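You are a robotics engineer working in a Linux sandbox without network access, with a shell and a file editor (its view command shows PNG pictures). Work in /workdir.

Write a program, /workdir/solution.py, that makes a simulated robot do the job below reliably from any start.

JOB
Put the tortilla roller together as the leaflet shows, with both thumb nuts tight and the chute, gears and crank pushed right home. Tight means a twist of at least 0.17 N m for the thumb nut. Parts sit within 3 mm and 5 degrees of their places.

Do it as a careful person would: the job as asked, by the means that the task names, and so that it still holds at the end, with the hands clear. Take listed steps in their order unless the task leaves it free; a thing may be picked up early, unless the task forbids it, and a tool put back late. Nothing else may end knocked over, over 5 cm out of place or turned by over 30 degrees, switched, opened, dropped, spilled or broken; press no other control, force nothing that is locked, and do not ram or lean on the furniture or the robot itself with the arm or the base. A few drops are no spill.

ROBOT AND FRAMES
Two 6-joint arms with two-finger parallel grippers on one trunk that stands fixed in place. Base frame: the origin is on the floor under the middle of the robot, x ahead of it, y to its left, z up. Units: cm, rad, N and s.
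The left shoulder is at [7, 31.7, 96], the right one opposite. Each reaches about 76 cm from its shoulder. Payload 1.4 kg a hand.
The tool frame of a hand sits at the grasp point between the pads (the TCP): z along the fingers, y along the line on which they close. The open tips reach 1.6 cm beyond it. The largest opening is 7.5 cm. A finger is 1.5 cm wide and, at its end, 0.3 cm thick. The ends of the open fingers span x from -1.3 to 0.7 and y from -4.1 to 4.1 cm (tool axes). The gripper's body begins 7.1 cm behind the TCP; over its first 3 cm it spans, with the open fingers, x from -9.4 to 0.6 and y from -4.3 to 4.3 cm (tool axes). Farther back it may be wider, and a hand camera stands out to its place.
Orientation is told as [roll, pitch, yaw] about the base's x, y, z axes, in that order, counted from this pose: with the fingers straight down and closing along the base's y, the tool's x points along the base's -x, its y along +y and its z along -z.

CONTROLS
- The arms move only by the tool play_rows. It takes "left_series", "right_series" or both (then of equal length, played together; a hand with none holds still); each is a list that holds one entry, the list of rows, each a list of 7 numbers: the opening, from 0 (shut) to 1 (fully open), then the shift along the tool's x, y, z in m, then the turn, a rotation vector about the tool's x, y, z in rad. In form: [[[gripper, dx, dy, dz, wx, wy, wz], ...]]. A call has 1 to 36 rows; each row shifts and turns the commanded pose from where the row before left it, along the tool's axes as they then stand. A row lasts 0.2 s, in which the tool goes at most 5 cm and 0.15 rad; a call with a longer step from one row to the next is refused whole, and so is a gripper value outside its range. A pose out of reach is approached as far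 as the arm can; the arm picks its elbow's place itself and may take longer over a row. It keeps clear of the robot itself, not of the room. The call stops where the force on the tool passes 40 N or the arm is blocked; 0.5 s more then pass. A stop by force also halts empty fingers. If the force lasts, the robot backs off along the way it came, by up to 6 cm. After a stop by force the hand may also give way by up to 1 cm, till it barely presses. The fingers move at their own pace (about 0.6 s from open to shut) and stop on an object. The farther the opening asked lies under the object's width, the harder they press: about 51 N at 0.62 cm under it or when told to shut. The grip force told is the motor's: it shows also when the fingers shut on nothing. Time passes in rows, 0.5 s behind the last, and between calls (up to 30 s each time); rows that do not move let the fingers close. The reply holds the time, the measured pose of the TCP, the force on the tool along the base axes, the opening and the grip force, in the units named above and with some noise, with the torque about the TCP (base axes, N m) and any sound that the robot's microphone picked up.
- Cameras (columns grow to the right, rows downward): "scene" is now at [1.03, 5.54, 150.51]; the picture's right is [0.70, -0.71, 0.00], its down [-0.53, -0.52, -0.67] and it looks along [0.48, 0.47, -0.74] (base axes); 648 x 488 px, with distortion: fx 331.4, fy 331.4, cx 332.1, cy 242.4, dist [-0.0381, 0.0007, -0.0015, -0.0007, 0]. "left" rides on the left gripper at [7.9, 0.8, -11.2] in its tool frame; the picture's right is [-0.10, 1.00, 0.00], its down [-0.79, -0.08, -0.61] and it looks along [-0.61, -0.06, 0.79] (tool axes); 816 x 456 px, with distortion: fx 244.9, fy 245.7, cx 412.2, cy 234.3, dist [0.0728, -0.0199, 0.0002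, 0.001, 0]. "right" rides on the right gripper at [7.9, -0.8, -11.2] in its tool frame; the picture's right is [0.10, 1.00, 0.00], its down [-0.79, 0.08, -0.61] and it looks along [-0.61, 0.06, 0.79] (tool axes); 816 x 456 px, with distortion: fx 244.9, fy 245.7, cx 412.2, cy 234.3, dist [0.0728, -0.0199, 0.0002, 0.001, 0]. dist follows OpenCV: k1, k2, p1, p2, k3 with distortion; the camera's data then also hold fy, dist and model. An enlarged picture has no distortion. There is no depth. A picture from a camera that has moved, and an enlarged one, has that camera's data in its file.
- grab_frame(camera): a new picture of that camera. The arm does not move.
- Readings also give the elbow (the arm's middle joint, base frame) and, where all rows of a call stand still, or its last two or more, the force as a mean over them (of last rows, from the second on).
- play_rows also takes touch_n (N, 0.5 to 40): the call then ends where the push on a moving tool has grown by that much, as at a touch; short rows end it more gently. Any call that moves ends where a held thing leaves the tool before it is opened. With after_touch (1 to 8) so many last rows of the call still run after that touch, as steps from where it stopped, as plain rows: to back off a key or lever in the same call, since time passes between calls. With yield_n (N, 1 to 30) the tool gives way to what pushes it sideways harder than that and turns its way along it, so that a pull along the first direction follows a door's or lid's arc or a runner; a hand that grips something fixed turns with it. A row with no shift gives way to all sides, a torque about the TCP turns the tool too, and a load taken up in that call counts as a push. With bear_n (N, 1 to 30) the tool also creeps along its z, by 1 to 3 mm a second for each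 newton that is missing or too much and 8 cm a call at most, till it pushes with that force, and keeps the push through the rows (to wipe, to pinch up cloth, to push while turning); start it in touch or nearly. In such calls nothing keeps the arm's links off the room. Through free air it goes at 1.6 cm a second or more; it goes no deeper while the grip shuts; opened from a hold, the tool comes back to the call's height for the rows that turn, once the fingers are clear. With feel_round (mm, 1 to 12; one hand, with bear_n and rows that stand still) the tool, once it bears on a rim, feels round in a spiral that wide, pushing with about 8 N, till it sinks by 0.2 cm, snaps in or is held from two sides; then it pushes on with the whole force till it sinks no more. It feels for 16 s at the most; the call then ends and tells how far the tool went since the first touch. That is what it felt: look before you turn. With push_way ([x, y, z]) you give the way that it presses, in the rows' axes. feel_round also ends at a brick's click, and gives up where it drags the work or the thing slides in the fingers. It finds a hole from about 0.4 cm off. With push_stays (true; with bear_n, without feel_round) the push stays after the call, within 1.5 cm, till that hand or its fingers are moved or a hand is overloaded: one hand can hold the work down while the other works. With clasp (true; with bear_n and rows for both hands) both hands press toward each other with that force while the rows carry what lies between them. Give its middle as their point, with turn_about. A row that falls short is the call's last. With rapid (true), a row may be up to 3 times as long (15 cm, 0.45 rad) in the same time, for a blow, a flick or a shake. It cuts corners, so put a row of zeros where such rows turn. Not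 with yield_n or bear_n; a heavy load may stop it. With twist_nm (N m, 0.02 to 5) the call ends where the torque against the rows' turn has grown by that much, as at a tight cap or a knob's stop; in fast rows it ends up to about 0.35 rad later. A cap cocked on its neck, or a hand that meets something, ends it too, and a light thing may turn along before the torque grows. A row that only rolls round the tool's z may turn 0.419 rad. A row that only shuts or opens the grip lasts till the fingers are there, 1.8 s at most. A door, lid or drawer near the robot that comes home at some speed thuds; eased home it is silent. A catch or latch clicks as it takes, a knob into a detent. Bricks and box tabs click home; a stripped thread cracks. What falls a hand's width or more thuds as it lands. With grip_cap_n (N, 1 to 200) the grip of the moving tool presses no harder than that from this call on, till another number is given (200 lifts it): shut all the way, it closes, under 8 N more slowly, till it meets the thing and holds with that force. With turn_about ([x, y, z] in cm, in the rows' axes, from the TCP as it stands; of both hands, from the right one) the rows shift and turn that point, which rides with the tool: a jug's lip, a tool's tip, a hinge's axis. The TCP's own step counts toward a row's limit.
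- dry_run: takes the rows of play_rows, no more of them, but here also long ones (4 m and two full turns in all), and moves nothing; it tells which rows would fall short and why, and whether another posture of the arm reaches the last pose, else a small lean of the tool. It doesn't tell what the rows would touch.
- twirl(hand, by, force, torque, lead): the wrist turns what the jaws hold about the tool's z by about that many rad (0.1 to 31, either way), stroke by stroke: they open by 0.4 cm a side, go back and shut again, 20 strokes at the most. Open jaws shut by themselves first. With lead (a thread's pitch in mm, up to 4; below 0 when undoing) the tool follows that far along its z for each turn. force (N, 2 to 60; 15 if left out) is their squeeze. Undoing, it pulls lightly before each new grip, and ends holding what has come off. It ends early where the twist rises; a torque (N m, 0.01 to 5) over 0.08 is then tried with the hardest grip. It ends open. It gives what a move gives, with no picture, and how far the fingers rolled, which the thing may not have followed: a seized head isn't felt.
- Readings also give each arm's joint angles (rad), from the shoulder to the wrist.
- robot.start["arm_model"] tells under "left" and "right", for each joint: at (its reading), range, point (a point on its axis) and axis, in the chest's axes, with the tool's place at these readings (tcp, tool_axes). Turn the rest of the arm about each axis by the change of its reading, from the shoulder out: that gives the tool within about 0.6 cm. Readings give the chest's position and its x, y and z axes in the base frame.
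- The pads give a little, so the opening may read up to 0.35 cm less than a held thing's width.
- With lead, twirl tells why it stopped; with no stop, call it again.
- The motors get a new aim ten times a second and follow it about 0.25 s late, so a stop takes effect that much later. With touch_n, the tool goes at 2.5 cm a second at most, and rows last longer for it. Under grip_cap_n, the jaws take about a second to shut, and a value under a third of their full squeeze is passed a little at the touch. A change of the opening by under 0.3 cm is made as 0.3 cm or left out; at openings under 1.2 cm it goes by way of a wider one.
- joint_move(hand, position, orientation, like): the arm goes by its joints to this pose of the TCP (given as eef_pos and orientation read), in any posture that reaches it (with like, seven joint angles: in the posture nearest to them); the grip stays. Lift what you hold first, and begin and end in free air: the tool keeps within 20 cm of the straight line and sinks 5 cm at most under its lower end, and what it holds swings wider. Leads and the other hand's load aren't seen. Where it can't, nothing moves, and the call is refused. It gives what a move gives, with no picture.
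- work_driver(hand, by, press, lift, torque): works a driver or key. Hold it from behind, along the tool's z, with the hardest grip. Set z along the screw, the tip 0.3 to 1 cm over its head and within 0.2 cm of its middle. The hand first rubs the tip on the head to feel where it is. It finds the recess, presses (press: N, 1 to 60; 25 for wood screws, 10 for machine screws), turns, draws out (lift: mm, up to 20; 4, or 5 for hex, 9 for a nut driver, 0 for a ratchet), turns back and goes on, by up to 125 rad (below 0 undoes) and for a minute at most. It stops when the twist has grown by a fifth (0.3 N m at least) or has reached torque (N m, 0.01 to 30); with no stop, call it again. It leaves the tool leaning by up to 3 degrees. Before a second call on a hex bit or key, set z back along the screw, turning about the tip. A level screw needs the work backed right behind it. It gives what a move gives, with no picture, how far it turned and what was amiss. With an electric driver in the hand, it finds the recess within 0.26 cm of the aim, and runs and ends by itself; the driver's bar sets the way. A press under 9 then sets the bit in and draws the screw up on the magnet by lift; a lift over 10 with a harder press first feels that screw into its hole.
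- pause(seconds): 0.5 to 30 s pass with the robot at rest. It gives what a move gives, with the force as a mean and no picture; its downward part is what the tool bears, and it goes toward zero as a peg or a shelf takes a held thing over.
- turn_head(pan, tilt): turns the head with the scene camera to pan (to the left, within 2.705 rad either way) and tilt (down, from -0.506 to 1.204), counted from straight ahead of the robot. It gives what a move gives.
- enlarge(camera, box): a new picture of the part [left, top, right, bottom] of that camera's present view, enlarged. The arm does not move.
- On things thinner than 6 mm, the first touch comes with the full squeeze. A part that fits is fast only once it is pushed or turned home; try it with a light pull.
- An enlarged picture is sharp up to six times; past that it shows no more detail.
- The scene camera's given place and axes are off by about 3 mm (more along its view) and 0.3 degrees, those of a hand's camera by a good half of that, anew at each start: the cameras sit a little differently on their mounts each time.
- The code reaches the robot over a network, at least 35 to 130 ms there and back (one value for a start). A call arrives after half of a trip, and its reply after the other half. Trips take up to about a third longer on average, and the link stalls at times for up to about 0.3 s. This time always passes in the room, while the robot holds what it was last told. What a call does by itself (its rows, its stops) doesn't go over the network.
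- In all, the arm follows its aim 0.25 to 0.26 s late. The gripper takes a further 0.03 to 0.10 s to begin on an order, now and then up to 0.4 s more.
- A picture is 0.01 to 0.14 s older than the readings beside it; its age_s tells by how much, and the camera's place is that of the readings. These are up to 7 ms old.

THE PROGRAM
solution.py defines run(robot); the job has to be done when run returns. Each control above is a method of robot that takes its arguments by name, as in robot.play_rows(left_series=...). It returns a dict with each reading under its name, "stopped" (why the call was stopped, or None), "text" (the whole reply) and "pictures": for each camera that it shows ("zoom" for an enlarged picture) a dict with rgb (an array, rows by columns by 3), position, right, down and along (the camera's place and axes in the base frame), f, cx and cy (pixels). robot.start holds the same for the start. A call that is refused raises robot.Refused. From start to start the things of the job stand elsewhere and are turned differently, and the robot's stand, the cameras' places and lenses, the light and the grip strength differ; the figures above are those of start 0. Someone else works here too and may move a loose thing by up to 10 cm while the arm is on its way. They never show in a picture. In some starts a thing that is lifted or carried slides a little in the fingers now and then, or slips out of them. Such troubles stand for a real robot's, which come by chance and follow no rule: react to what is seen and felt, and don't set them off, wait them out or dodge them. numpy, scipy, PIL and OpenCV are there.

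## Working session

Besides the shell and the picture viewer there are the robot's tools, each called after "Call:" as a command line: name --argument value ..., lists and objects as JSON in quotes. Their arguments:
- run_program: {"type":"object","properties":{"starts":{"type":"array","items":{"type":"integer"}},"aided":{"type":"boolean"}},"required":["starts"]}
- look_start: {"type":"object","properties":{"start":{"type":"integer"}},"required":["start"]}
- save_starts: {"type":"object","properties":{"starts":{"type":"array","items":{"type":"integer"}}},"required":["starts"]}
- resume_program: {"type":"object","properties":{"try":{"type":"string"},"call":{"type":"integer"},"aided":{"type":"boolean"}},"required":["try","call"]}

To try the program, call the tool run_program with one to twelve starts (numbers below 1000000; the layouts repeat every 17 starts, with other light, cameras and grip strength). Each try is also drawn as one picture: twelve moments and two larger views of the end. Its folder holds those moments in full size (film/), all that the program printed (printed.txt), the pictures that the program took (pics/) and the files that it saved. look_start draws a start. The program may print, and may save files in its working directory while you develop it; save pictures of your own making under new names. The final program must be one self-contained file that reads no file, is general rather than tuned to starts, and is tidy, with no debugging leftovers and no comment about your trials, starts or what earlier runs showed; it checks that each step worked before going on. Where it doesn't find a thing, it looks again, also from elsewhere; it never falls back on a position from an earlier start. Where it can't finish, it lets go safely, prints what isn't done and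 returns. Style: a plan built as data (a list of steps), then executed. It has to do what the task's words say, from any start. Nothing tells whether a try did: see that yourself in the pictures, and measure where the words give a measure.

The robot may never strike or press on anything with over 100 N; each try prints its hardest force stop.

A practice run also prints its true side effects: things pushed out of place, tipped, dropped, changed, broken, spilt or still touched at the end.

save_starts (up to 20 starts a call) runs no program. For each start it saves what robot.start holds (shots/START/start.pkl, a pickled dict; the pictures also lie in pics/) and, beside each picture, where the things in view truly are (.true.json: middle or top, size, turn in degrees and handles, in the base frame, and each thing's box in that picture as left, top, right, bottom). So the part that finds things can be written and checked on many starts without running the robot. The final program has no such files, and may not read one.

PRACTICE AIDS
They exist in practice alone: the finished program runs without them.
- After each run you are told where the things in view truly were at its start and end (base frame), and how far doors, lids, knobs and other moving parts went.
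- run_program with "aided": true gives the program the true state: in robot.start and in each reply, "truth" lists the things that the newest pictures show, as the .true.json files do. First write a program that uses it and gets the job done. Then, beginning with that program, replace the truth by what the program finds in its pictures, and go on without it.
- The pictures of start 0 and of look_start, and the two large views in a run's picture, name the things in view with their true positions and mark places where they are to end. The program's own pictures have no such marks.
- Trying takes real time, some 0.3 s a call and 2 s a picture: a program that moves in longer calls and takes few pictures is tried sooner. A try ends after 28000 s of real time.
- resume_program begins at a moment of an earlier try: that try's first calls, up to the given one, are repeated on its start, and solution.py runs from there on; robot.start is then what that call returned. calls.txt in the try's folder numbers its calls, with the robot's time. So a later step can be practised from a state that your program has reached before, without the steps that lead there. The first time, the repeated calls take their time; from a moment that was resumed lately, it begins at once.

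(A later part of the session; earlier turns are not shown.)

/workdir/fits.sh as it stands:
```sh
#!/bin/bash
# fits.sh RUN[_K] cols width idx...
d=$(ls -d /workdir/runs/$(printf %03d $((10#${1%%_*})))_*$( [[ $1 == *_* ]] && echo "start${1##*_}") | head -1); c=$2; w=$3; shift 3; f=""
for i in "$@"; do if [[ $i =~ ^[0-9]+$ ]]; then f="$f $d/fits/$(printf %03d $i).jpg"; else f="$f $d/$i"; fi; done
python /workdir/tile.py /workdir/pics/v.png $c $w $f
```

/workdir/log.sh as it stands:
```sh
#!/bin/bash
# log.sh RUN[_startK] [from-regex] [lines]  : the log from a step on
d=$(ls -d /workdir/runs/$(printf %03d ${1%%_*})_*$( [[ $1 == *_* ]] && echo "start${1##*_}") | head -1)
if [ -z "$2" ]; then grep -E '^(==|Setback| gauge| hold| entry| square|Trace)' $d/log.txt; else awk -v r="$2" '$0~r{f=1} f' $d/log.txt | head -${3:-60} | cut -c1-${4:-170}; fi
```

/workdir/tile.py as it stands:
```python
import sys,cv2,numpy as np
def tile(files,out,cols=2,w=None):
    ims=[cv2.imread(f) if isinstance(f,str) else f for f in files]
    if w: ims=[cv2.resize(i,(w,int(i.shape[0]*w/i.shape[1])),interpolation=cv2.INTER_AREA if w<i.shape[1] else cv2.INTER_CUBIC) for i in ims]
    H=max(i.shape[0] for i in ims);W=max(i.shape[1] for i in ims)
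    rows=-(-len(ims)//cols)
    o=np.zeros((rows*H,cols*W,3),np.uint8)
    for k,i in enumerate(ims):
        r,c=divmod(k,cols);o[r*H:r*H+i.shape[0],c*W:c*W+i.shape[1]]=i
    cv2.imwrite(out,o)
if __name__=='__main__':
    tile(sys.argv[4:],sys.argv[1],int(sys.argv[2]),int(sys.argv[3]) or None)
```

View /workdir/pics/v.png

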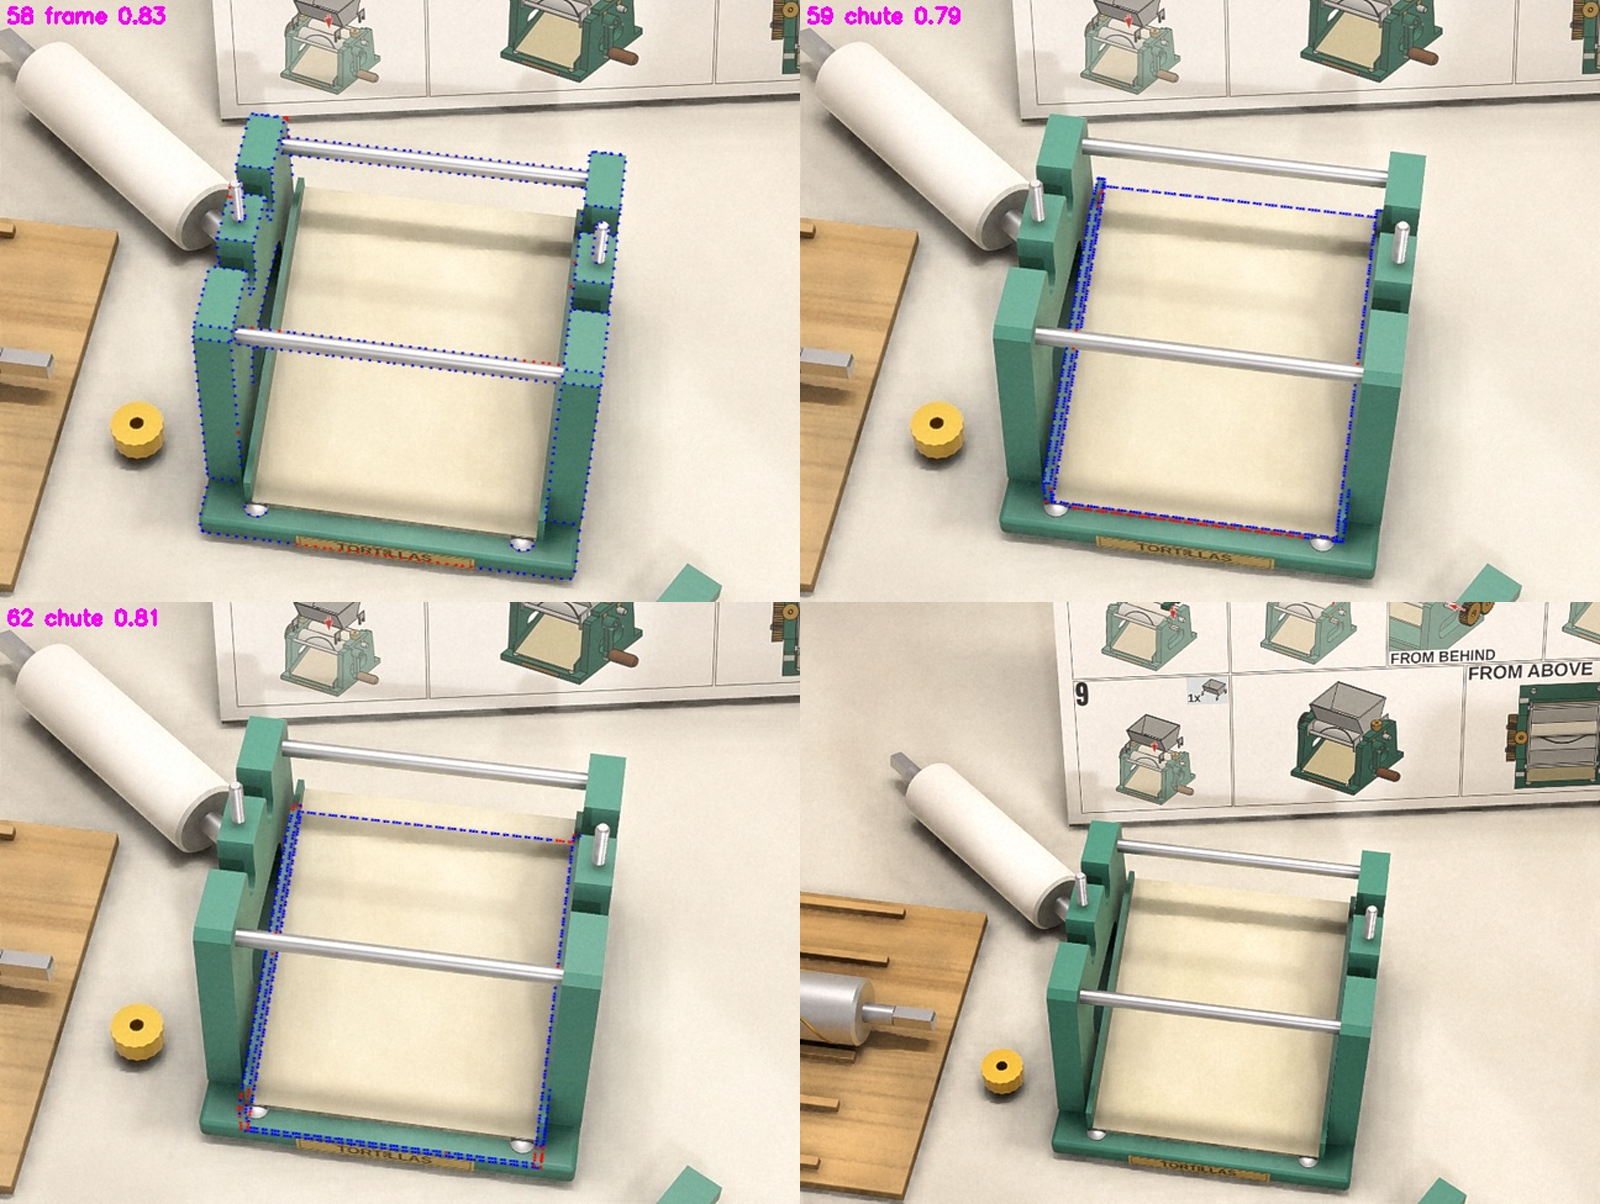

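```bash
cd /workdir; cat src/d_vision.py; sed -n 1,210p src/c_models.py
```

```text
# ---------------------------------------------------------------- fitting shapes to pictures

def camera_pose(picture):
    u, _, v = np.linalg.svd(np.array([picture['right'], picture['down'], picture['along']], float).T)
    return rigid(u @ v, picture['position'])


def behind_balls(spots, centres, radii):
    """Which spots the balls hide from the origin."""
    ranges = np.linalg.norm(spots, axis=1, keepdims=True)
    along = spots / ranges @ centres.T
    return (((centres ** 2).sum(1) - along ** 2 < radii ** 2) & (along < ranges) & (along > 0)).any(1)


class View:
    """A picture without distortion, its camera's pose, and the (shape, pose) pairs and balls that may block it."""

    def __init__(self, picture, pose=None, blocked_by=()):
        self.pose = camera_pose(picture) if pose is None else pose
        self.blocked_by, self.balls = list(blocked_by), None
        self.focal = np.array([picture['f'], picture.get('fy', picture['f'])], float)
        self.centre = np.array([picture['cx'], picture['cy']], float)
        rgb = np.ascontiguousarray(picture['rgb'])
        if 'dist' in picture:
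            K = np.array([[self.focal[0], 0, self.centre[0]], [0, self.focal[1], self.centre[1]], [0, 0, 1]])
            maps = cv2.initUndistortRectifyMap(K, np.array(picture['dist'], float), None, K, rgb.shape[1::-1], cv2.CV_32FC1)
            rgb = cv2.remap(rgb, *maps, cv2.INTER_CUBIC, borderMode=cv2.BORDER_REPLICATE)
        self.rgb = rgb
        self.size = np.array(rgb.shape[1::-1])
        self.smooth = cv2.GaussianBlur(rgb.astype(np.float32), (0, 0), 0.7)
        opponents = np.float32([[0.5, 0.5, 0.5], [1.3, -1.3, 0], [0.6, 0.6, -1.2]])
        self.tones = cv2.transform(np.sqrt(self.smooth + 8) * 22, opponents)
        self.slopes, self.paints = {}, {}

    def paint(self, name):
        """How far each pixel has this paint's colour, from 0 to 1."""
        if name not in self.paints:
            red, green, blue = cv2.split(cv2.GaussianBlur(self.smooth, (0, 0), 0.7) + 4)
            greenness, warmth = (green - red) / (green + red), (red - blue) / (red + blue)
            share = {'green': (greenness - 0.05) / 0.07, 'brass': (warmth - 0.25) / 0.12, 'gold': (warmth - 0.5) / 0.12,
                     'pale': np.minimum((0.35 - warmth) / 0.1, (0.1 - greenness) / 0.05), 'any': np.ones_like(red)}[name]
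            self.paints[name] = np.clip(share, 0, 1)
        return self.paints[name]

    def pixels(self, spots):
        return spots[..., :2] / np.maximum(spots[..., 2:], 0.1) * self.focal + self.centre

    def project(self, points):
        return self.pixels(moved(inverse(self.pose), points))

    def on_plane(self, pixels, height):
        flat = (np.asarray(pixels, float) - self.centre) / self.focal
        rays = np.concatenate([flat, np.ones_like(flat[..., :1])], -1) @ self.pose[:3, :3].T
        return self.pose[:3, 3] + rays * (height - self.pose[2, 3]) / rays[..., 2:]

    def shows(self, pixels, border=0):
        return ((pixels >= border) & (pixels <= self.size - 1 - border)).all(-1)

    def unbounded(self):
        """The same view with nothing in the way."""
        view = copy.copy(self)
        view.blocked_by, view.balls = [], None
        return view

    def stencil(self, paint, size):
        """The same view, showing nothing but the patches of this paint, with gaps of `size` pixels closed."""
        view, disc = copy.copy(self), cv2.getStructuringElement(cv2.MORPH_ELLIPSE, (int(size) | 1,) * 2)
        patches = cv2.morphologyEx(self.paint(paint), cv2.MORPH_CLOSE, disc)
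        view.tones, view.slopes = cv2.merge([cv2.GaussianBlur(patches, (0, 0), size / 8) * 60] * 3), {}
        return view

    def edge_maps(self, step, paint):
        """How clearly an edge of this paint runs through each pixel, for eight directions, at one pixel in `step`."""
        if (step, paint) not in self.slopes:
            small, painted = (cv2.resize(image, None, fx=1 / step, fy=1 / step, interpolation=cv2.INTER_AREA)
                              for image in (self.tones, self.paint(paint)))
            gx, gy = (cv2.Sobel(small, cv2.CV_32F, *way, scale=1 / 8) for way in ((1, 0), (0, 1)))
            xx, yy, xy = (gx * gx).sum(2), (gy * gy).sum(2), (gx * gy).sum(2)
            size = np.sqrt(xx + yy) + 1e-6
            strength = size ** 2 / (size ** 2 + 7 ** 2) * cv2.dilate(painted, np.ones((3, 3), np.uint8))
            maps = [strength * np.maximum(((xx - yy) * np.cos(a) + 2 * xy * np.sin(a)) / size ** 2, 0) ** 3
                    for a in np.arange(8) * np.pi / 4]
            maps = [cv2.GaussianBlur(m, (0, 0), 0.8) - cv2.GaussianBlur(m, (0, 0), 5) for m in np.float32(maps)]
            self.slopes[step, paint] = np.pad(np.array(maps), ((0, 0), (1, 1), (1, 1)))
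        return self.slopes[step, paint]


class Outline:
    """The visible edge spots of a shape in one view, and the picture's edges near them."""

    def __init__(self, shape, pose, view, most=700):
        self.view, self.paints, self.to_camera = view, shape.paints, inverse(view.pose)
        M = self.to_camera @ pose
        edges, share = shape.edge_spots(M, view, most)
        spots = moved(M, shape.on_edges(edges, share)[0])
        clear = ~shape.hides(M, spots)
        for other, place in view.blocked_by:
            clear[clear] = ~other.hides(self.to_camera @ place, spots[clear])
        if view.balls is not None:
            clear &= ~behind_balls(spots, moved(self.to_camera, view.balls[0]), view.balls[1])
        self.edges, self.share = edges[clear], share[clear]
        self.painted = shape.painted[self.edges]
        self.points, ways = shape.on_edges(self.edges, self.share)
        self.pixels = self.at(pose)
        along = view.pixels(moved(M, self.points + ways * 0.01)) - self.pixels
        self.along = along / np.maximum(np.linalg.norm(along, axis=1, keepdims=True), 1e-12)
        self.across = self.along[:, ::-1] * [1, -1]
        self.ways = np.round(np.arctan2(self.across[:, 1], self.across[:, 0]) * 8 / np.pi).astype(int) % 8

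    def at(self, pose):
        return self.view.pixels(moved(self.to_camera @ pose, self.points))

    def agreement(self, pixels, step):
        """The mean edge strength under the spots, for a stack of places of them."""
        cell = np.floor((pixels + 0.5) / step).astype(int) + 1
        total = 0
        for k, paint in enumerate(self.paints):
            maps, own = self.view.edge_maps(step, paint), self.painted == k
            columns, rows = np.clip(cell[..., own, 0], 0, maps.shape[2] - 1), np.clip(cell[..., own, 1], 0, maps.shape[1] - 1)
            total = total + maps[self.ways[own], rows, columns].sum(-1)
        return total / max(len(self.ways), 1)

    def search(self, reach):
        """Finds the strongest few edges across each spot."""
        steps = np.arange(-reach - 2, reach + 3, dtype=np.float32)
        line = self.pixels[:, None] + self.across[:, None] * steps[:, None]
        profile = sum(cv2.remap(self.view.tones, np.float32(line + self.along[:, None] * k), None, cv2.INTER_LINEAR,
                                borderMode=cv2.BORDER_REPLICATE) for k in (-3, -1.5, 0, 1.5, 3)) / 5
        slope = np.linalg.norm(profile[:, 2:] - profile[:, :-2], axis=2) / 2
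        before, here, after = slope[:, :-2], slope[:, 1:-1], slope[:, 2:]
        painted = np.choose(self.painted[:, None], [cv2.remap(self.view.paint(name), np.float32(line), None, cv2.INTER_LINEAR)
                                                    for name in self.paints])
        peaks = np.where((here > before) & (here >= after) & (here > 2.5), here, 0) * np.maximum(painted[:, :-4], painted[:, 4:])
        places = steps[2:-2] + 0.5 * (before - after) / np.minimum(before - 2 * here + after, -1e-6)
        best = np.argsort(-peaks, axis=1)[:, :4]
        peaks = np.take_along_axis(peaks, best, 1)
        self.offsets = np.where(peaks > 0, np.take_along_axis(places, best, 1), 1e3)
        self.strengths = peaks ** 2 / (peaks ** 2 + 7 ** 2) * np.sqrt(peaks / np.maximum(peaks[:, :1], 1e-6))

    def support(self):
        """How strong an edge runs right through each spot, from 0 to 1."""
        self.search(3)
        return (self.strengths * np.exp(-0.5 * (self.offsets / 0.9) ** 2)).max(1)

    def slide(self, pose):
        return ((self.at(pose) - self.pixels) * self.across).sum(1)

    def pull(self, slide, blur):
        """How far each spot should slide to meet its edge, and how surely."""
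        apart = self.offsets - slide[:, None]
        likely = self.strengths * np.exp(-0.5 * (apart / blur) ** 2)
        total = likely.sum(1) + 1e-9
        return (likely * apart).sum(1) / total, total / (total + 0.1)


def leeway(pose, shifts, turns, axes=None):
    """The twists (columns, one sigma each) by which a pose may be wrong, along the given axes."""
    axes = np.eye(3) if axes is None else axes[:3, :3]
    return np.block([[axes * np.broadcast_to(shifts, 3), np.zeros((3, 3))],
                     [np.zeros((3, 3)), axes * np.broadcast_to(turns, 3)]])


class Fit:
    """The pose of a shape that best meets the edges in the views, starting from a guess.
    `match` is the share of its outline that is met, `weakest` that share in the direction where it is least."""

    def __init__(self, shape, guess, views, doubt, reach=None, pivot=None, most=700):
        self.shape, self.guess, self.views, self.doubt, self.most = shape, guess, views, doubt, most
        self.pivot = moved(guess, (shape.low + shape.high) / 2) if pivot is None else pivot
        self.state, self.firmness = np.zeros(doubt.shape[1]), np.eye(doubt.shape[1])
        self.match, self.weakest, self.count = 0.0, 0.0, 0
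        if reach is None:
            scale = max(view.focal[0] / norm(view.pose[:3, 3] - self.pivot) for view in views)
            reach = 3 * scale * max(np.linalg.norm(doubt[:3], 2), np.linalg.norm(doubt[3:], 2) * norm(shape.high - shape.low) / 4)
        for step, needed, span in ((8, 70, 200), (4, 24, 70), (2, 7, 16)):
            if reach > needed:
                self.sweep(min(reach, span), step)
                reach = 2.5 * step
        for span, blurs in ((10, (5, 4, 3)), (6, (2.5, 2, 1.5)), (3, (1.2, 1, 0.8))):
            if span <= max(reach, 3) * 2:
                self.settle(span, blurs)
        self.pose = self.pose_at(self.state)
        self.spread = doubt @ np.linalg.inv(self.firmness) @ doubt.T

    def pose_at(self, state):
        return nudge(self.doubt @ state, self.pivot) @ self.guess

    def outlines(self, most):
        found = [Outline(self.shape, self.pose_at(self.state), view, most) for view in self.views]
        return [outline for outline in found if len(outline.points) >= 8]

    def nudged(self):
        return [self.pose_at(self.state + step) for step in np.eye(len(self.state)) * 1e-3]

    def sweep(self, reach, step):
        """Tries the three ways in which the doubt moves the outline most, on a grid."""
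        outlines = self.outlines(250)
        if not outlines:
            return
        rates = [np.stack([o.at(pose) - o.pixels for pose in self.nudged()], -1) * 1e3 for o in outlines]
        stacked = np.concatenate(rates).reshape(-1, len(self.state))
        _, sizes, ways = np.linalg.svd(stacked, full_matrices=False)
        sizes = sizes[:3] / np.sqrt(len(stacked) / 2)
        spans = [np.arange(-n, n + 1) * step / size for size in sizes for n in [int(min(reach, 3.5 * size) / step)]]
        grid = np.stack(np.meshgrid(*spans), -1).reshape(-1, len(spans))
        states = grid[(grid ** 2).sum(1) < 14] @ ways[:len(spans)]
        score = sum(o.agreement(o.pixels + np.einsum('nak,gk->gna', rate, states, optimize=True), step) * len(o.points)
                    for o, rate in zip(outlines, rates))
        self.state = self.state + states[np.argmax(score * np.exp(-0.02 * ((states + self.state) ** 2).sum(1)))]

    def settle(self, span, blurs):
        outlines = self.outlines(self.most)
        self.count = sum(len(o.points) for o in outlines)
        if not outlines:
            return
        for outline in outlines:
            outline.search(span)
        rates = np.concatenate([np.stack([o.slide(pose) for pose in self.nudged()], 1) * 1e3 for o in outlines])
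        worth = np.concatenate([np.full(len(o.points), min(0.4, 120 / len(o.points))) for o in outlines])
        for blur in np.repeat(blurs, 3):
            pose = self.pose_at(self.state)
            pull, sure = (np.concatenate(x) for x in zip(*(o.pull(o.slide(pose), blur) for o in outlines)))
            weighted = rates.T * sure * worth / max(blur / 2, 0.6) ** 2
            self.firmness = weighted @ rates + np.eye(len(self.state))
            self.state = self.state + 1.3 * np.linalg.solve(self.firmness, weighted @ pull - self.state)
        across = np.concatenate([o.across for o in outlines])
        self.match = float(sure.mean())
        self.weakest = np.linalg.eigvals(np.linalg.solve(across.T @ across + np.eye(2), across.T * sure @ across)).real.min()


# ---------------------------------------------------------------- the machine and its parts
# The machine's axes: origin on the table between the studs, x to the crank's side, y to the back, z up.

TABLE, BOARD_TOP = 74.0, 0.8
BASE_TOP, AXLE_HEIGHT, WALL_TOP, STUD_TOP = 1.2, 9.5, 11.2, 13.4
WALL_X, STUD_X, AXLE_Y, ROD_Y, ROD_Z = 7.7, 7.8, 2.1, 5.42, 10.0
LEFT_END, RIGHT_END = 10.6, 11.0
TOOTH, RIDGE, FINGER_END = 2 * np.pi / 28, 2 * np.pi / 18, 1.55


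def mirrored(half):
    half = np.array(half, float)
    return np.vstack([half, half[::-1] * [-1, 1]])


def spins(axis, count):
    return [turn(axis, 2 * np.pi * k / count) for k in range(count)]


def frame_shape():
    wall = mirrored([(7.2, BASE_TOP), (6.41, 10.8), (6.0, WALL_TOP), (AXLE_Y + 0.79, WALL_TOP), (AXLE_Y + 0.645, 10.82),
                     *circle(0.645, 9, (AXLE_Y, 9.51), 0, -np.pi), (AXLE_Y - 0.645, 10.82), (AXLE_Y - 0.79, WALL_TOP)])
    window = np.vstack([circle(1.61, 9, (k * 2.17, 4.58), -k * np.pi / 2, np.pi) for k in (1, -1)])
    bends = [(8.21, 9.22), (-8.21, 9.22), (-8.21, -9.22), (8.21, -9.22)]
    rings = [level(np.vstack([circle(radius, 4, centre, k * np.pi / 2, np.pi / 2) for k, centre in enumerate(bends)]), z)
             for radius, z in ((0.19, 0.06), (0.27, 0.25), (0.27, 0.93), (0.19, 1.12), (0.02, BASE_TOP))]
    solids = [loft(rings, crease=180), block((-6.9, 6.2, BASE_TOP), (6.9, 6.78, 2.35))]
    for k in (-1, 1):
        solids += [prism(wall, k * WALL_X - 0.8, k * WALL_X + 0.8, [window], at=ALONG_X),
                   lathe([(0.39, -6.9), (0.39, 6.9)], 16, (k * ROD_Y, ROD_Z), at=ALONG_X, paint='any'),
                   lathe([(0.27, WALL_TOP), (0.27, 13.25), (0.17, STUD_TOP)], 16, (k * STUD_X, 0), crease=180, paint='any')]
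        solids += [lathe([(0.54, BASE_TOP), (0.38, 1.4)], 16, (k * 6.0, y), crease=180) for y in (-8.4, 8.4)]
    return Shape(*solids, paint='green')


def frame_solids():
    solids = [box((-8.5, -9.5, 0), (8.5, 9.5, BASE_TOP)), box((-6.9, 6.2, 0), (6.9, 6.8, 2.4))]
    for k in (-1, 1):
        x = k * WALL_X
        solids += [box((x - 0.8, -7.19, 0), (x + 0.8, 7.19, 5)), box((x - 0.8, -6.9, 5), (x + 0.8, 6.9, 8.9)),
                   box((x - 0.8, -6.55, 8.9), (x + 0.8, 6.55, WALL_TOP)),
                   rod(0.4, -6.9, 6.9, (k * ROD_Y, ROD_Z), ALONG_X), rod(0.3, WALL_TOP, STUD_TOP, (k * STUD_X, 0))]
    return solids


def grips(point, closing, approach, width, depths, tilts=range(-70, 71, 10), cost=0.0):
    """Ways to pinch a point: (the tool's pose, the width held, how poor a hold it is)."""
    found = []
    for depth in depths:
        for tilt in tilts:
            z = rotation(np.multiply(closing, tilt * DEG)) @ approach
            for y in (np.array(closing, float), np.negative(closing)):
                pose = rigid(np.array([np.cross(y, z), y, z]).T, point) @ shift(0.35 * depth - 0.06, 0, depth - FINGER_END)
                found.append((pose, width, cost + 0.5 * (max(depths) - depth)))
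    return found


def all_round(ways, turns):
    return [(M @ pose, width, cost) for M in turns for pose, width, cost in ways]


class Kind:
    """A kind of part: its looks, its bulk, how it can be held and can lie, and which turns leave it the same."""

    def __init__(self, name, colour, shape, solids, ways, rests, alike=(np.eye(4),), axle=None):
        self.name, self.colour, self.shape, self.solids, self.alike, self.axle = name, colour, shape, solids, np.array(alike), axle
        self.skin = skin(solids)
        self.core = np.array([moved(M, share * half * (np.arange(3) == half.argmax())) for M, half, _ in solids for share in (-0.6, 0, 0.6)])
        self.middle, self.size = (shape.low + shape.high) / 2, (shape.high - shape.low).max()
        self.grips, self.widths, self.costs = (np.array([way[k] for way in ways]) for k in range(3))
        self.rests = [shift(z=-moved(M, self.skin)[:, 2].min()) @ M @ shift(*-self.middle * [1, 1, 0]) for M in rests]


FULL_TURN = range(0, 360, 10)
UPRIGHT = np.eye(4)


def chute():
    wall = np.array([(-7.25, 0), (7.25, 0), (7.25, 5.8), (5.25, 5.8), (-7.25, 1.8)])
    slide = np.array([(-7.25, 0), (7.25, 5.0), (7.25, 5.3), (-7.25, 0.3)])
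    shape = Shape(prism(wall, 6.4, 6.7, at=ALONG_X), prism(wall, -6.7, -6.4, at=ALONG_X),
                  prism(slide, -6.4, 6.4, at=ALONG_X, paint='any'), paint='green')
    slope = shift(0, -7.25, 0) @ turn(X, np.arctan2(5, 14.5))
    solids, ways = [box((-6.4, 0.1, 0), (6.4, 15.3, 0.28), slope)], []
    for x in (-6.55, 6.55):
        solids += [box((x - 0.15, 0.55, 0), (x + 0.15, 13.7, 1.6), slope), box((x - 0.15, -7.25, 0), (x + 0.15, 0, 1.8)),
                   box((x - 0.15, -1, 0), (x + 0.15, 7.25, 3.8)), box((x - 0.15, 5.25, 3.8), (x + 0.15, 7.25, 5.8))]
        for y in (-4, -2.5, -1):
            ways += grips((x, y, 3.55 + 0.33 * y), X, -Z, 0.3, (0.55, 0.3), cost=-0.1 * y)
    return Kind('chute', 'any', shape, solids, ways, [UPRIGHT])


def square_end(end):
    """The chamfered square at the left end of a roller."""
    rings = [level(rectangle(-half, half, -half, half), x) for half, x in ((0.295, -end), (0.425, 0.14 - end), (0.425, -8.6))]
    return [loft(rings, at=ALONG_X), lathe([(0.6, -8.6), (0.6, -6.7)], 24, at=ALONG_X)]


def roller(name, right_end, square_right):
    solids = [lathe([(1.87, -6.7), (2.0, -6.57), (2.0, 6.57), (1.87, 6.7)], 48, at=ALONG_X), *square_end(LEFT_END)]
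    if square_right:
        solids += [(moved(turn(Z, np.pi), solid[0]), *solid[1:]) for solid in square_end(right_end)]
    else:
        solids.append(lathe([(0.6, 6.7), (0.6, right_end)], 24, at=ALONG_X))
    bulk = [rod(2.0, -6.7, 6.7, at=ALONG_X), rod(0.55, -LEFT_END, right_end, at=ALONG_X)]
    ways = grips((0, 0, 0), Y, -Z, 4.0, (1.0, 0.6), range(-50, 51, 10))
    ways += [way for x in (-7.9, 7.9) for way in grips((x, 0, 0), Y, -Z, 1.2, (0.9,), range(-40, 41, 10), 10)]
    return Kind(name, 'pale', Shape(*solids), bulk, ways, [UPRIGHT], spins(X, 36), X)


def bar():
    pegs = [((-0.8, y - 0.6, 0), (0.8, y + 0.6, 1)) for y in (-AXLE_Y, AXLE_Y)]
    shape = Shape(prism(rectangle(-0.9, 0.9, -4, 4), 1, 2, [circle(0.34, 20)]),
                  *[block(*peg, paint='brass') for peg in pegs], paint='green')
    solids = [box((-0.9, -4, 1), (0.9, 4, 2))] + [box(*peg) for peg in pegs]
    ways = grips((0, 0, 1.55), X, -Z, 1.8, (0.5, 0.3), FULL_TURN) + grips((0, 1.5, 1.55), X, -Z, 1.8, (0.5, 0.3, 0.1), FULL_TURN, 0.2)
    ways += grips((0, 3, 1.55), X, -Z, 1.8, (0.5,), FULL_TURN, 2)
    return Kind('bar', 'green', shape, solids, ways, [UPRIGHT, turn(Y, np.pi / 2), turn(Y, np.pi)], spins(Z, 2))


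def nut():
    knurl = prism(circle(np.tile([1.228, 1.189], 18), 36), 0.48, 1.6, [circle(0.322, 16)], crease=60)
    shape = Shape(knurl, lathe([(0.83, 0), (0.83, 0.48)], paint='brass'))
    ways = grips((0, 0, 1.05), Y, -Z, 2.3, (0.6, 0.4), range(-175, 180, 5))
    return Kind('nut', 'any', shape, [rod(1.15, 0, 1.6)], ways, [UPRIGHT, turn(X, np.pi), turn(X, np.pi / 2)], spins(Z, 18), Z)


def gear():
    angles = (np.arange(28)[:, None] + 0.14 + np.array([-0.37, -0.14, 0.14, 0.37])).ravel() * TOOTH
    teeth = np.stack([np.cos(angles), np.sin(angles)], 1) * np.tile([1.95, 2.24, 2.24, 1.95], 28)[:, None]
    shape = Shape(prism(teeth, -0.8, 0.8, [rectangle(-0.475, 0.475, -0.475, 0.475)], at=ALONG_X), paint='brass')
    ways = grips((0, 0, 1.3), X, -Z, 1.6, (0.7, 0.45), (0,)) + grips((0, 0, 0), Y, -Z, 4.0, (0.6,), range(0, 91, 10), 0.6)
    ways += grips((0.45, 0, 0), Y, -Z, 4.0, (0.6, 0.3), range(-30, 91, 10), 0.8)
    alike = [M @ flip for M in spins(X, 4) for flip in spins(Z, 2)]
    return Kind('gear', 'gold', shape, [rod(2.0, -0.8, 0.8, at=ALONG_X)], all_round(ways, spins(X, 48)[:12]),
                [UPRIGHT, turn(Y, np.pi / 2)], alike, X)


def crank():
    end = (0, -6.6)
    shape = Shape(prism(circle(1.09), 0, 2.2, [rectangle(-0.455, 0.455, -0.455, 0.455)], at=ALONG_X),
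                  block((0.2, -0.69, -5.75), (1.2, 0.69, -0.85)), lathe([(1.07, 0.2), (1.07, 1.2)], 32, end, at=ALONG_X),
                  lathe([(0.9, 1.2), (1.09, 1.8), (1.09, 6.0), (0.78, 6.6)], 32, end, at=ALONG_X, paint='brass'), paint='green')
    solids = [rod(1.1, 0, 2.2, at=ALONG_X), box((0.2, -0.7, -6.6), (1.2, 0.7, 0)), rod(1.1, 0.2, 6.6, end, ALONG_X)]
    ways = grips((0.7, 0, -2.4), X, Y, 1.0, (0.8,), FULL_TURN) + grips((0.7, 0, -3.4), X, Y, 1.0, (0.8,), FULL_TURN, 0.2)
    ways += grips((2.0, 0, 0), Z, Y, 2.15, (0.6,), FULL_TURN, 1) + grips((3.2, *end), Z, Y, 2.15, (0.7,), FULL_TURN, 3)
    return Kind('crank', 'green', shape, solids, ways, [turn(X, np.pi / 2), turn(X, -np.pi / 2)])


def hopper():
    plate = mirrored([(4.3, 2.5), (4.3, 0), (4.92, 0), (4.92, 1.2), (5.88, 1.2), (5.88, 0), (6.4, 0), (6.4, 3), (3.04, 3), (5.35, 7.8)])
    wall = np.array([(2.48, 2.5), (2.8, 2.5), (5.35, 7.8), (5.03, 7.8)])
    lean = shift(0, 2.64, 2.5) @ turn(X, -np.arctan2(2.55, 5.3))
    shape = Shape(*[solid for M in spins(Z, 2) for solid in (prism(plate, 6.1, 6.4, at=M @ ALONG_X), prism(wall, -6.1, 6.1, at=M @ ALONG_X))])
    half = [box((-6.4, -0.15, 0), (6.4, 0.15, 5.9), lean), box((6.1, -4, 2.5), (6.4, 4, 5.5)), box((6.1, -5, 5.5), (6.4, 5, 7.8)),
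            box((6.1, -6.4, 0), (6.4, -4.3, 3)), box((6.1, 4.3, 0), (6.4, 6.4, 3))]
    ways = all_round(grips((0, 0, 4.9), Y, -Z, 0.3, (1.0,), range(-60, 61, 10)), [lean])
    ways += [way for y in (-2, 0, 2) for way in grips((6.25, y, 6.8), X, -Z, 0.3, (1.0,), cost=0.3 + 0.2 * abs(y))]
    return Kind('hopper', 'pale', shape, [solid for M in spins(Z, 2) for solid in placed(half, M)], ways, [UPRIGHT], spins(Z, 2))


def board():
    blocks = [((-11.5, -10.2, 0), (11.5, 10.2, BOARD_TOP))]
    blocks += [((-6.5, k * y - 0.25, BOARD_TOP), (6.5, k * y + 0.25, 1.4)) for y in (1.9, 5.27, 9.07) for k in (-1, 1)]
    shape = Shape(*[block(*one) for one in blocks], paint='brass')
    return Kind('board', 'brass', shape, [box(*one) for one in blocks], [], [UPRIGHT], spins(Z, 2))


def leaflet():
    sheet, lean = ((-20.4, 0, 0.1), (20.4, 0.3, 31)), turn(X, -20 * DEG)
    return Kind('leaflet', 'any', Shape(block(*sheet, at=lean)), [box((-21, -0.3, 0), (21, 1, 32), lean), box((-21, 0, 0), (21, 14, 3))], [], [UPRIGHT])


GEAR_BLANK = Shape(lathe([(2.17, -0.8), (2.17, 0.8)], at=ALONG_X))
STUB = Shape(lathe([(0.6, -8.6), (0.6, -8.5)], 24, at=ALONG_X), square_end(LEFT_END)[0])
BOARD, LEAFLET = board(), leaflet()
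FRAME, FRAME_SOLIDS = frame_shape(), frame_solids()
CHUTE, BAR, NUT, GEAR, CRANK, HOPPER = chute(), bar(), nut(), gear(), crank(), hopper()
PLAIN, FORMING = roller('plain roller', 10.0, False), roller('forming roller', RIGHT_END, True)


# ---------------------------------------------------------------- the hand, in the tool's axes

FINGER = np.array([(-6.5, -7.6, 0.45, 2.5), (-5.0, -6.3, 0.39, 2.1), (-1.1, -3.05, 0.11, 0.67), (FINGER_END, -0.5, 0.0, 0.27)])
FINGER_EDGE = 0.6


def hand_shape(opening, with_body=True):
    """FINGER's rows give, from base to tip: z, the x of the sloping edge, the set-back of the pad and the thickness."""
    fingers = [loft([level(rectangle(x, FINGER_EDGE, *sorted(k * (opening / 2 + back + np.array([0, thick])))), z)
                     for z, x, back, thick in FINGER[0 if with_body else 1:]]) for k in (-1, 1)]
    return Shape(*fingers, *[block((-9.4, -6.5, -9.5), (0.7, 6.5, -6.5))] * with_body)


def hand_balls():
    """Balls that fill the shut hand: x, y, z, radius, and the way each goes as the hand opens."""
    balls = []
    for z in (1.42, 0.95, 0.35, -0.35, -1.1, -2.0, -3.0, -4.2, -5.5, -6.7):
        x, back, thick = (np.interp(z, FINGER[:, 0], FINGER[:, k]) for k in (1, 2, 3))
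        radius = thick / 2
        across = np.linspace(x + radius, FINGER_EDGE - radius, int((FINGER_EDGE - x) / (0.45 + 1.2 * radius)) + 1)
        balls += [(u, k * (back + radius), z, radius, k) for u in across for k in (-1, 1)]
    balls += [(x, y, -8.3, 1.6, 0) for x in (-8.2, -5.7, -3.1, -0.6) for y in (-3.2, -1.1, 1.1, 3.2)]
    balls += [(-4.44, 0, -12, 3.5, 0), (-4.44, 0, -15, 3.5, 0), (-8.2, 0, -10.5, 2.3, 0), (8.5, 0, -12.2, 2.8, 0)]
    return np.array(balls + [(x, 0, -12.6, 1.6, 0) for x in (0, 2, 4, 6)])


HAND = hand_balls()
```

```bash
cd /workdir; ./log.sh 45_0 'lay the plain' 40 200; ls runs/045_start0; ./fits.sh 45_0 2 800 end.png $(cd runs/045_start0; ls map*.jpg)
```

```text
== lay the plain roller in the rear slots (call 142, t=252, real 351)
 hold plain roller left cost=1.6 w=4.0 p=[-22.    9.4   3. ] z=[-0.01 -0.03 -1.  ] y=[ 0.05  1.   -0.03]
   fit#87 plain m=0.73 w=0.59 n=492 d=[-0.06  0.05  0.04] [-0.7  0.5 -0.6] 0.1s
   ends 0.56
   ends 0.31
 hold plain roller left cost=4.7 w=4.0 p=[-22.    9.3   3.1] z=[-0.16  0.06 -0.99] y=[0.06 1.   0.05]
   fit#88 plain m=0.76 w=0.71 n=449 d=[ 0.04  0.12 -0.02] [-2.8  3.3  0.1] 0.0s
  grip 3.95
   fit#89 plain m=0.62 w=0.50 n=381 d=[-0.12  0.23  0.02] [-1.2 -1.   0.2] 0.1s
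   fit#90 plain m=0.62 w=0.50 n=368 d=[-0.08  0.21  0.12] [-1.7 -2.8  0.4] 0.1s
   fit#91 plain m=0.55 w=0.49 n=367 d=[-0.08  0.17  0.19] [-5.5 -0.4  0. ] 0.1s
 entry final=True cost=0.0 p=[-0.3  1.8 10.4] z=[ 0.2   0.33 -0.92] y=[-0.   -0.94 -0.34]
   fit#92 frame m=0.78 w=0.76 n=468 d=[ 0.11 -0.01 -0.04] [0.1 0.3 0.1] 0.1s
   fit#93 plain m=0.67 w=0.45 n=381 d=[-0.01 -0.01  0.  ] [-0.   0.1  0. ] 0.0s
   fit#94 plain m=0.81 w=0.65 n=261 d=[-0.07  0.03 -0.08] [-0.2 -0.2  0.2] 0.0s
  at [-0.51  1.6  13.62] [19.1  1.1 -0.5] True
   fit#95 frame m=0.75 w=0.72 n=436 d=[ 0.01  0.05 -0.02] [-0.   0.1  0.2] 0.0s
   fit#96 plain m=0.67 w=0.42 n=382 d=[-0.1   0.06  0.05] [-0.2 -0.1 -0.1] 0.1s
   fit#97 plain m=0.65 w=0.41 n=367 d=[-0.06  0.    0.07] [0.6 0.6 0.4] 0.1s
   fit#98 plain m=0.65 w=0.42 n=365 d=[-0.05 -0.02  0.07] [-0.   0.8  0.2] 0.1s
   fit#99 plain m=0.65 w=0.43 n=368 d=[-0.09 -0.05  0.21] [-7.5  7.4  0.1] 0.1s
   fit#100 plain m=0.78 w=0.64 n=257 d=[-0.04  0.01 -0.05] [-0.3 -0.3  0.3] 0.0s
  at [-0.1   2.03 13.93] [19.8  1.   0.5] True
  led [0.18 1.99 9.63] [20.  -0.7  0.1] f=[-2.1 -1.2  5. ]
   fit#101 frame m=0.79 w=0.78 n=458 d=[ 0.02 -0.01 -0.07] [-0.   0.3 -0. ] 0.1s
   fit#102 plain m=0.71 w=0.63 n=290 d=[-0.05  0.09  0.04] [ 1.3  1.3 -0.1] 0.0s
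   fit#103 plain m=0.72 w=0.60 n=335 d=[-0.    0.11 -0.13] [ 1.   0.9 -0.1] 0.1s
   fit#104 plain m=0.79 w=0.64 n=229 d=[-0.01 -0.03 -0.04] [-0.1 -0.1  0.1] 0.0s
  at [0.08 2.07 9.57] [20.2  0.4 -0.1] True
  let go [0.08 2.07 9.57] [20.2  0.4 -0.1]
   fit#105 frame m=0.78 w=0.75 n=714 d=[-0.01 -0.   -0.  ] [0.1 0.  0.1] 0.1s
   fit#106 plain m=0.75 w=0.60 n=409 d=[-0.02 -0.07 -0.01] [-0.3  0.  -0.2] 0.0s
   fit#107 plain m=0.75 w=0.60 n=411 d=[-0.02 -0.07  0.05] [-0.3  0.  -0.2] 0.0s
   fit#108 plain m=0.75 w=0.60 n=410 d=[-0.03 -0.08 -0.37] [-0.4  0.  -0.3] 0.0s
   fit#109 plain m=0.60 w=0.55 n=423 d=[-0.03  0.06  0.64] [-0.2 -0.3  0.5] 0.0s
   fit#110 plain m=0.60 w=0.56 n=423 d=[-0.05  0.06  0.19] [-0.1 -0.2  0.5] 0.0s
 gauge rear 0.08
== lay the forming roller in the front slots (call 166, t=286, real 391)
Setback at "lay the forming roller in the front slots": no forming roller is to be seen.
== lay the forming roller in the front slots AFTER SETBACK (call 166, t=286, real 391)
calls.txt
end.png
film
film.png
fits
log.txt
map12.jpg
map174.jpg
map182.jpg
map185.jpg
map188.jpg
map191.jpg
map194.jpg
map197.jpg
map20.jpg
map200.jpg
map63.jpg
map71.jpg
map74.jpg
map77.jpg
map80.jpg
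map83.jpg
map86.jpg
map89.jpg
pics
printed.txt
snap_0.0.pkl
snap_234.6.pkl
snap_252.4.pkl
snap_285.7.pkl
snap_376.3.pkl
snap_39.3.pkl
snap_76.0.pkl
snap_8.6.pkl
snap_98.5.pkl
solution.py
times.pkl
```

View /workdir/pics/v.png

```text
read_image /workdir/pics/v.png failed: ret.returncode=1, ret.stderr=b'convert: the picture is 1600x6020 pixels; each side may be at most 4096\n'
```

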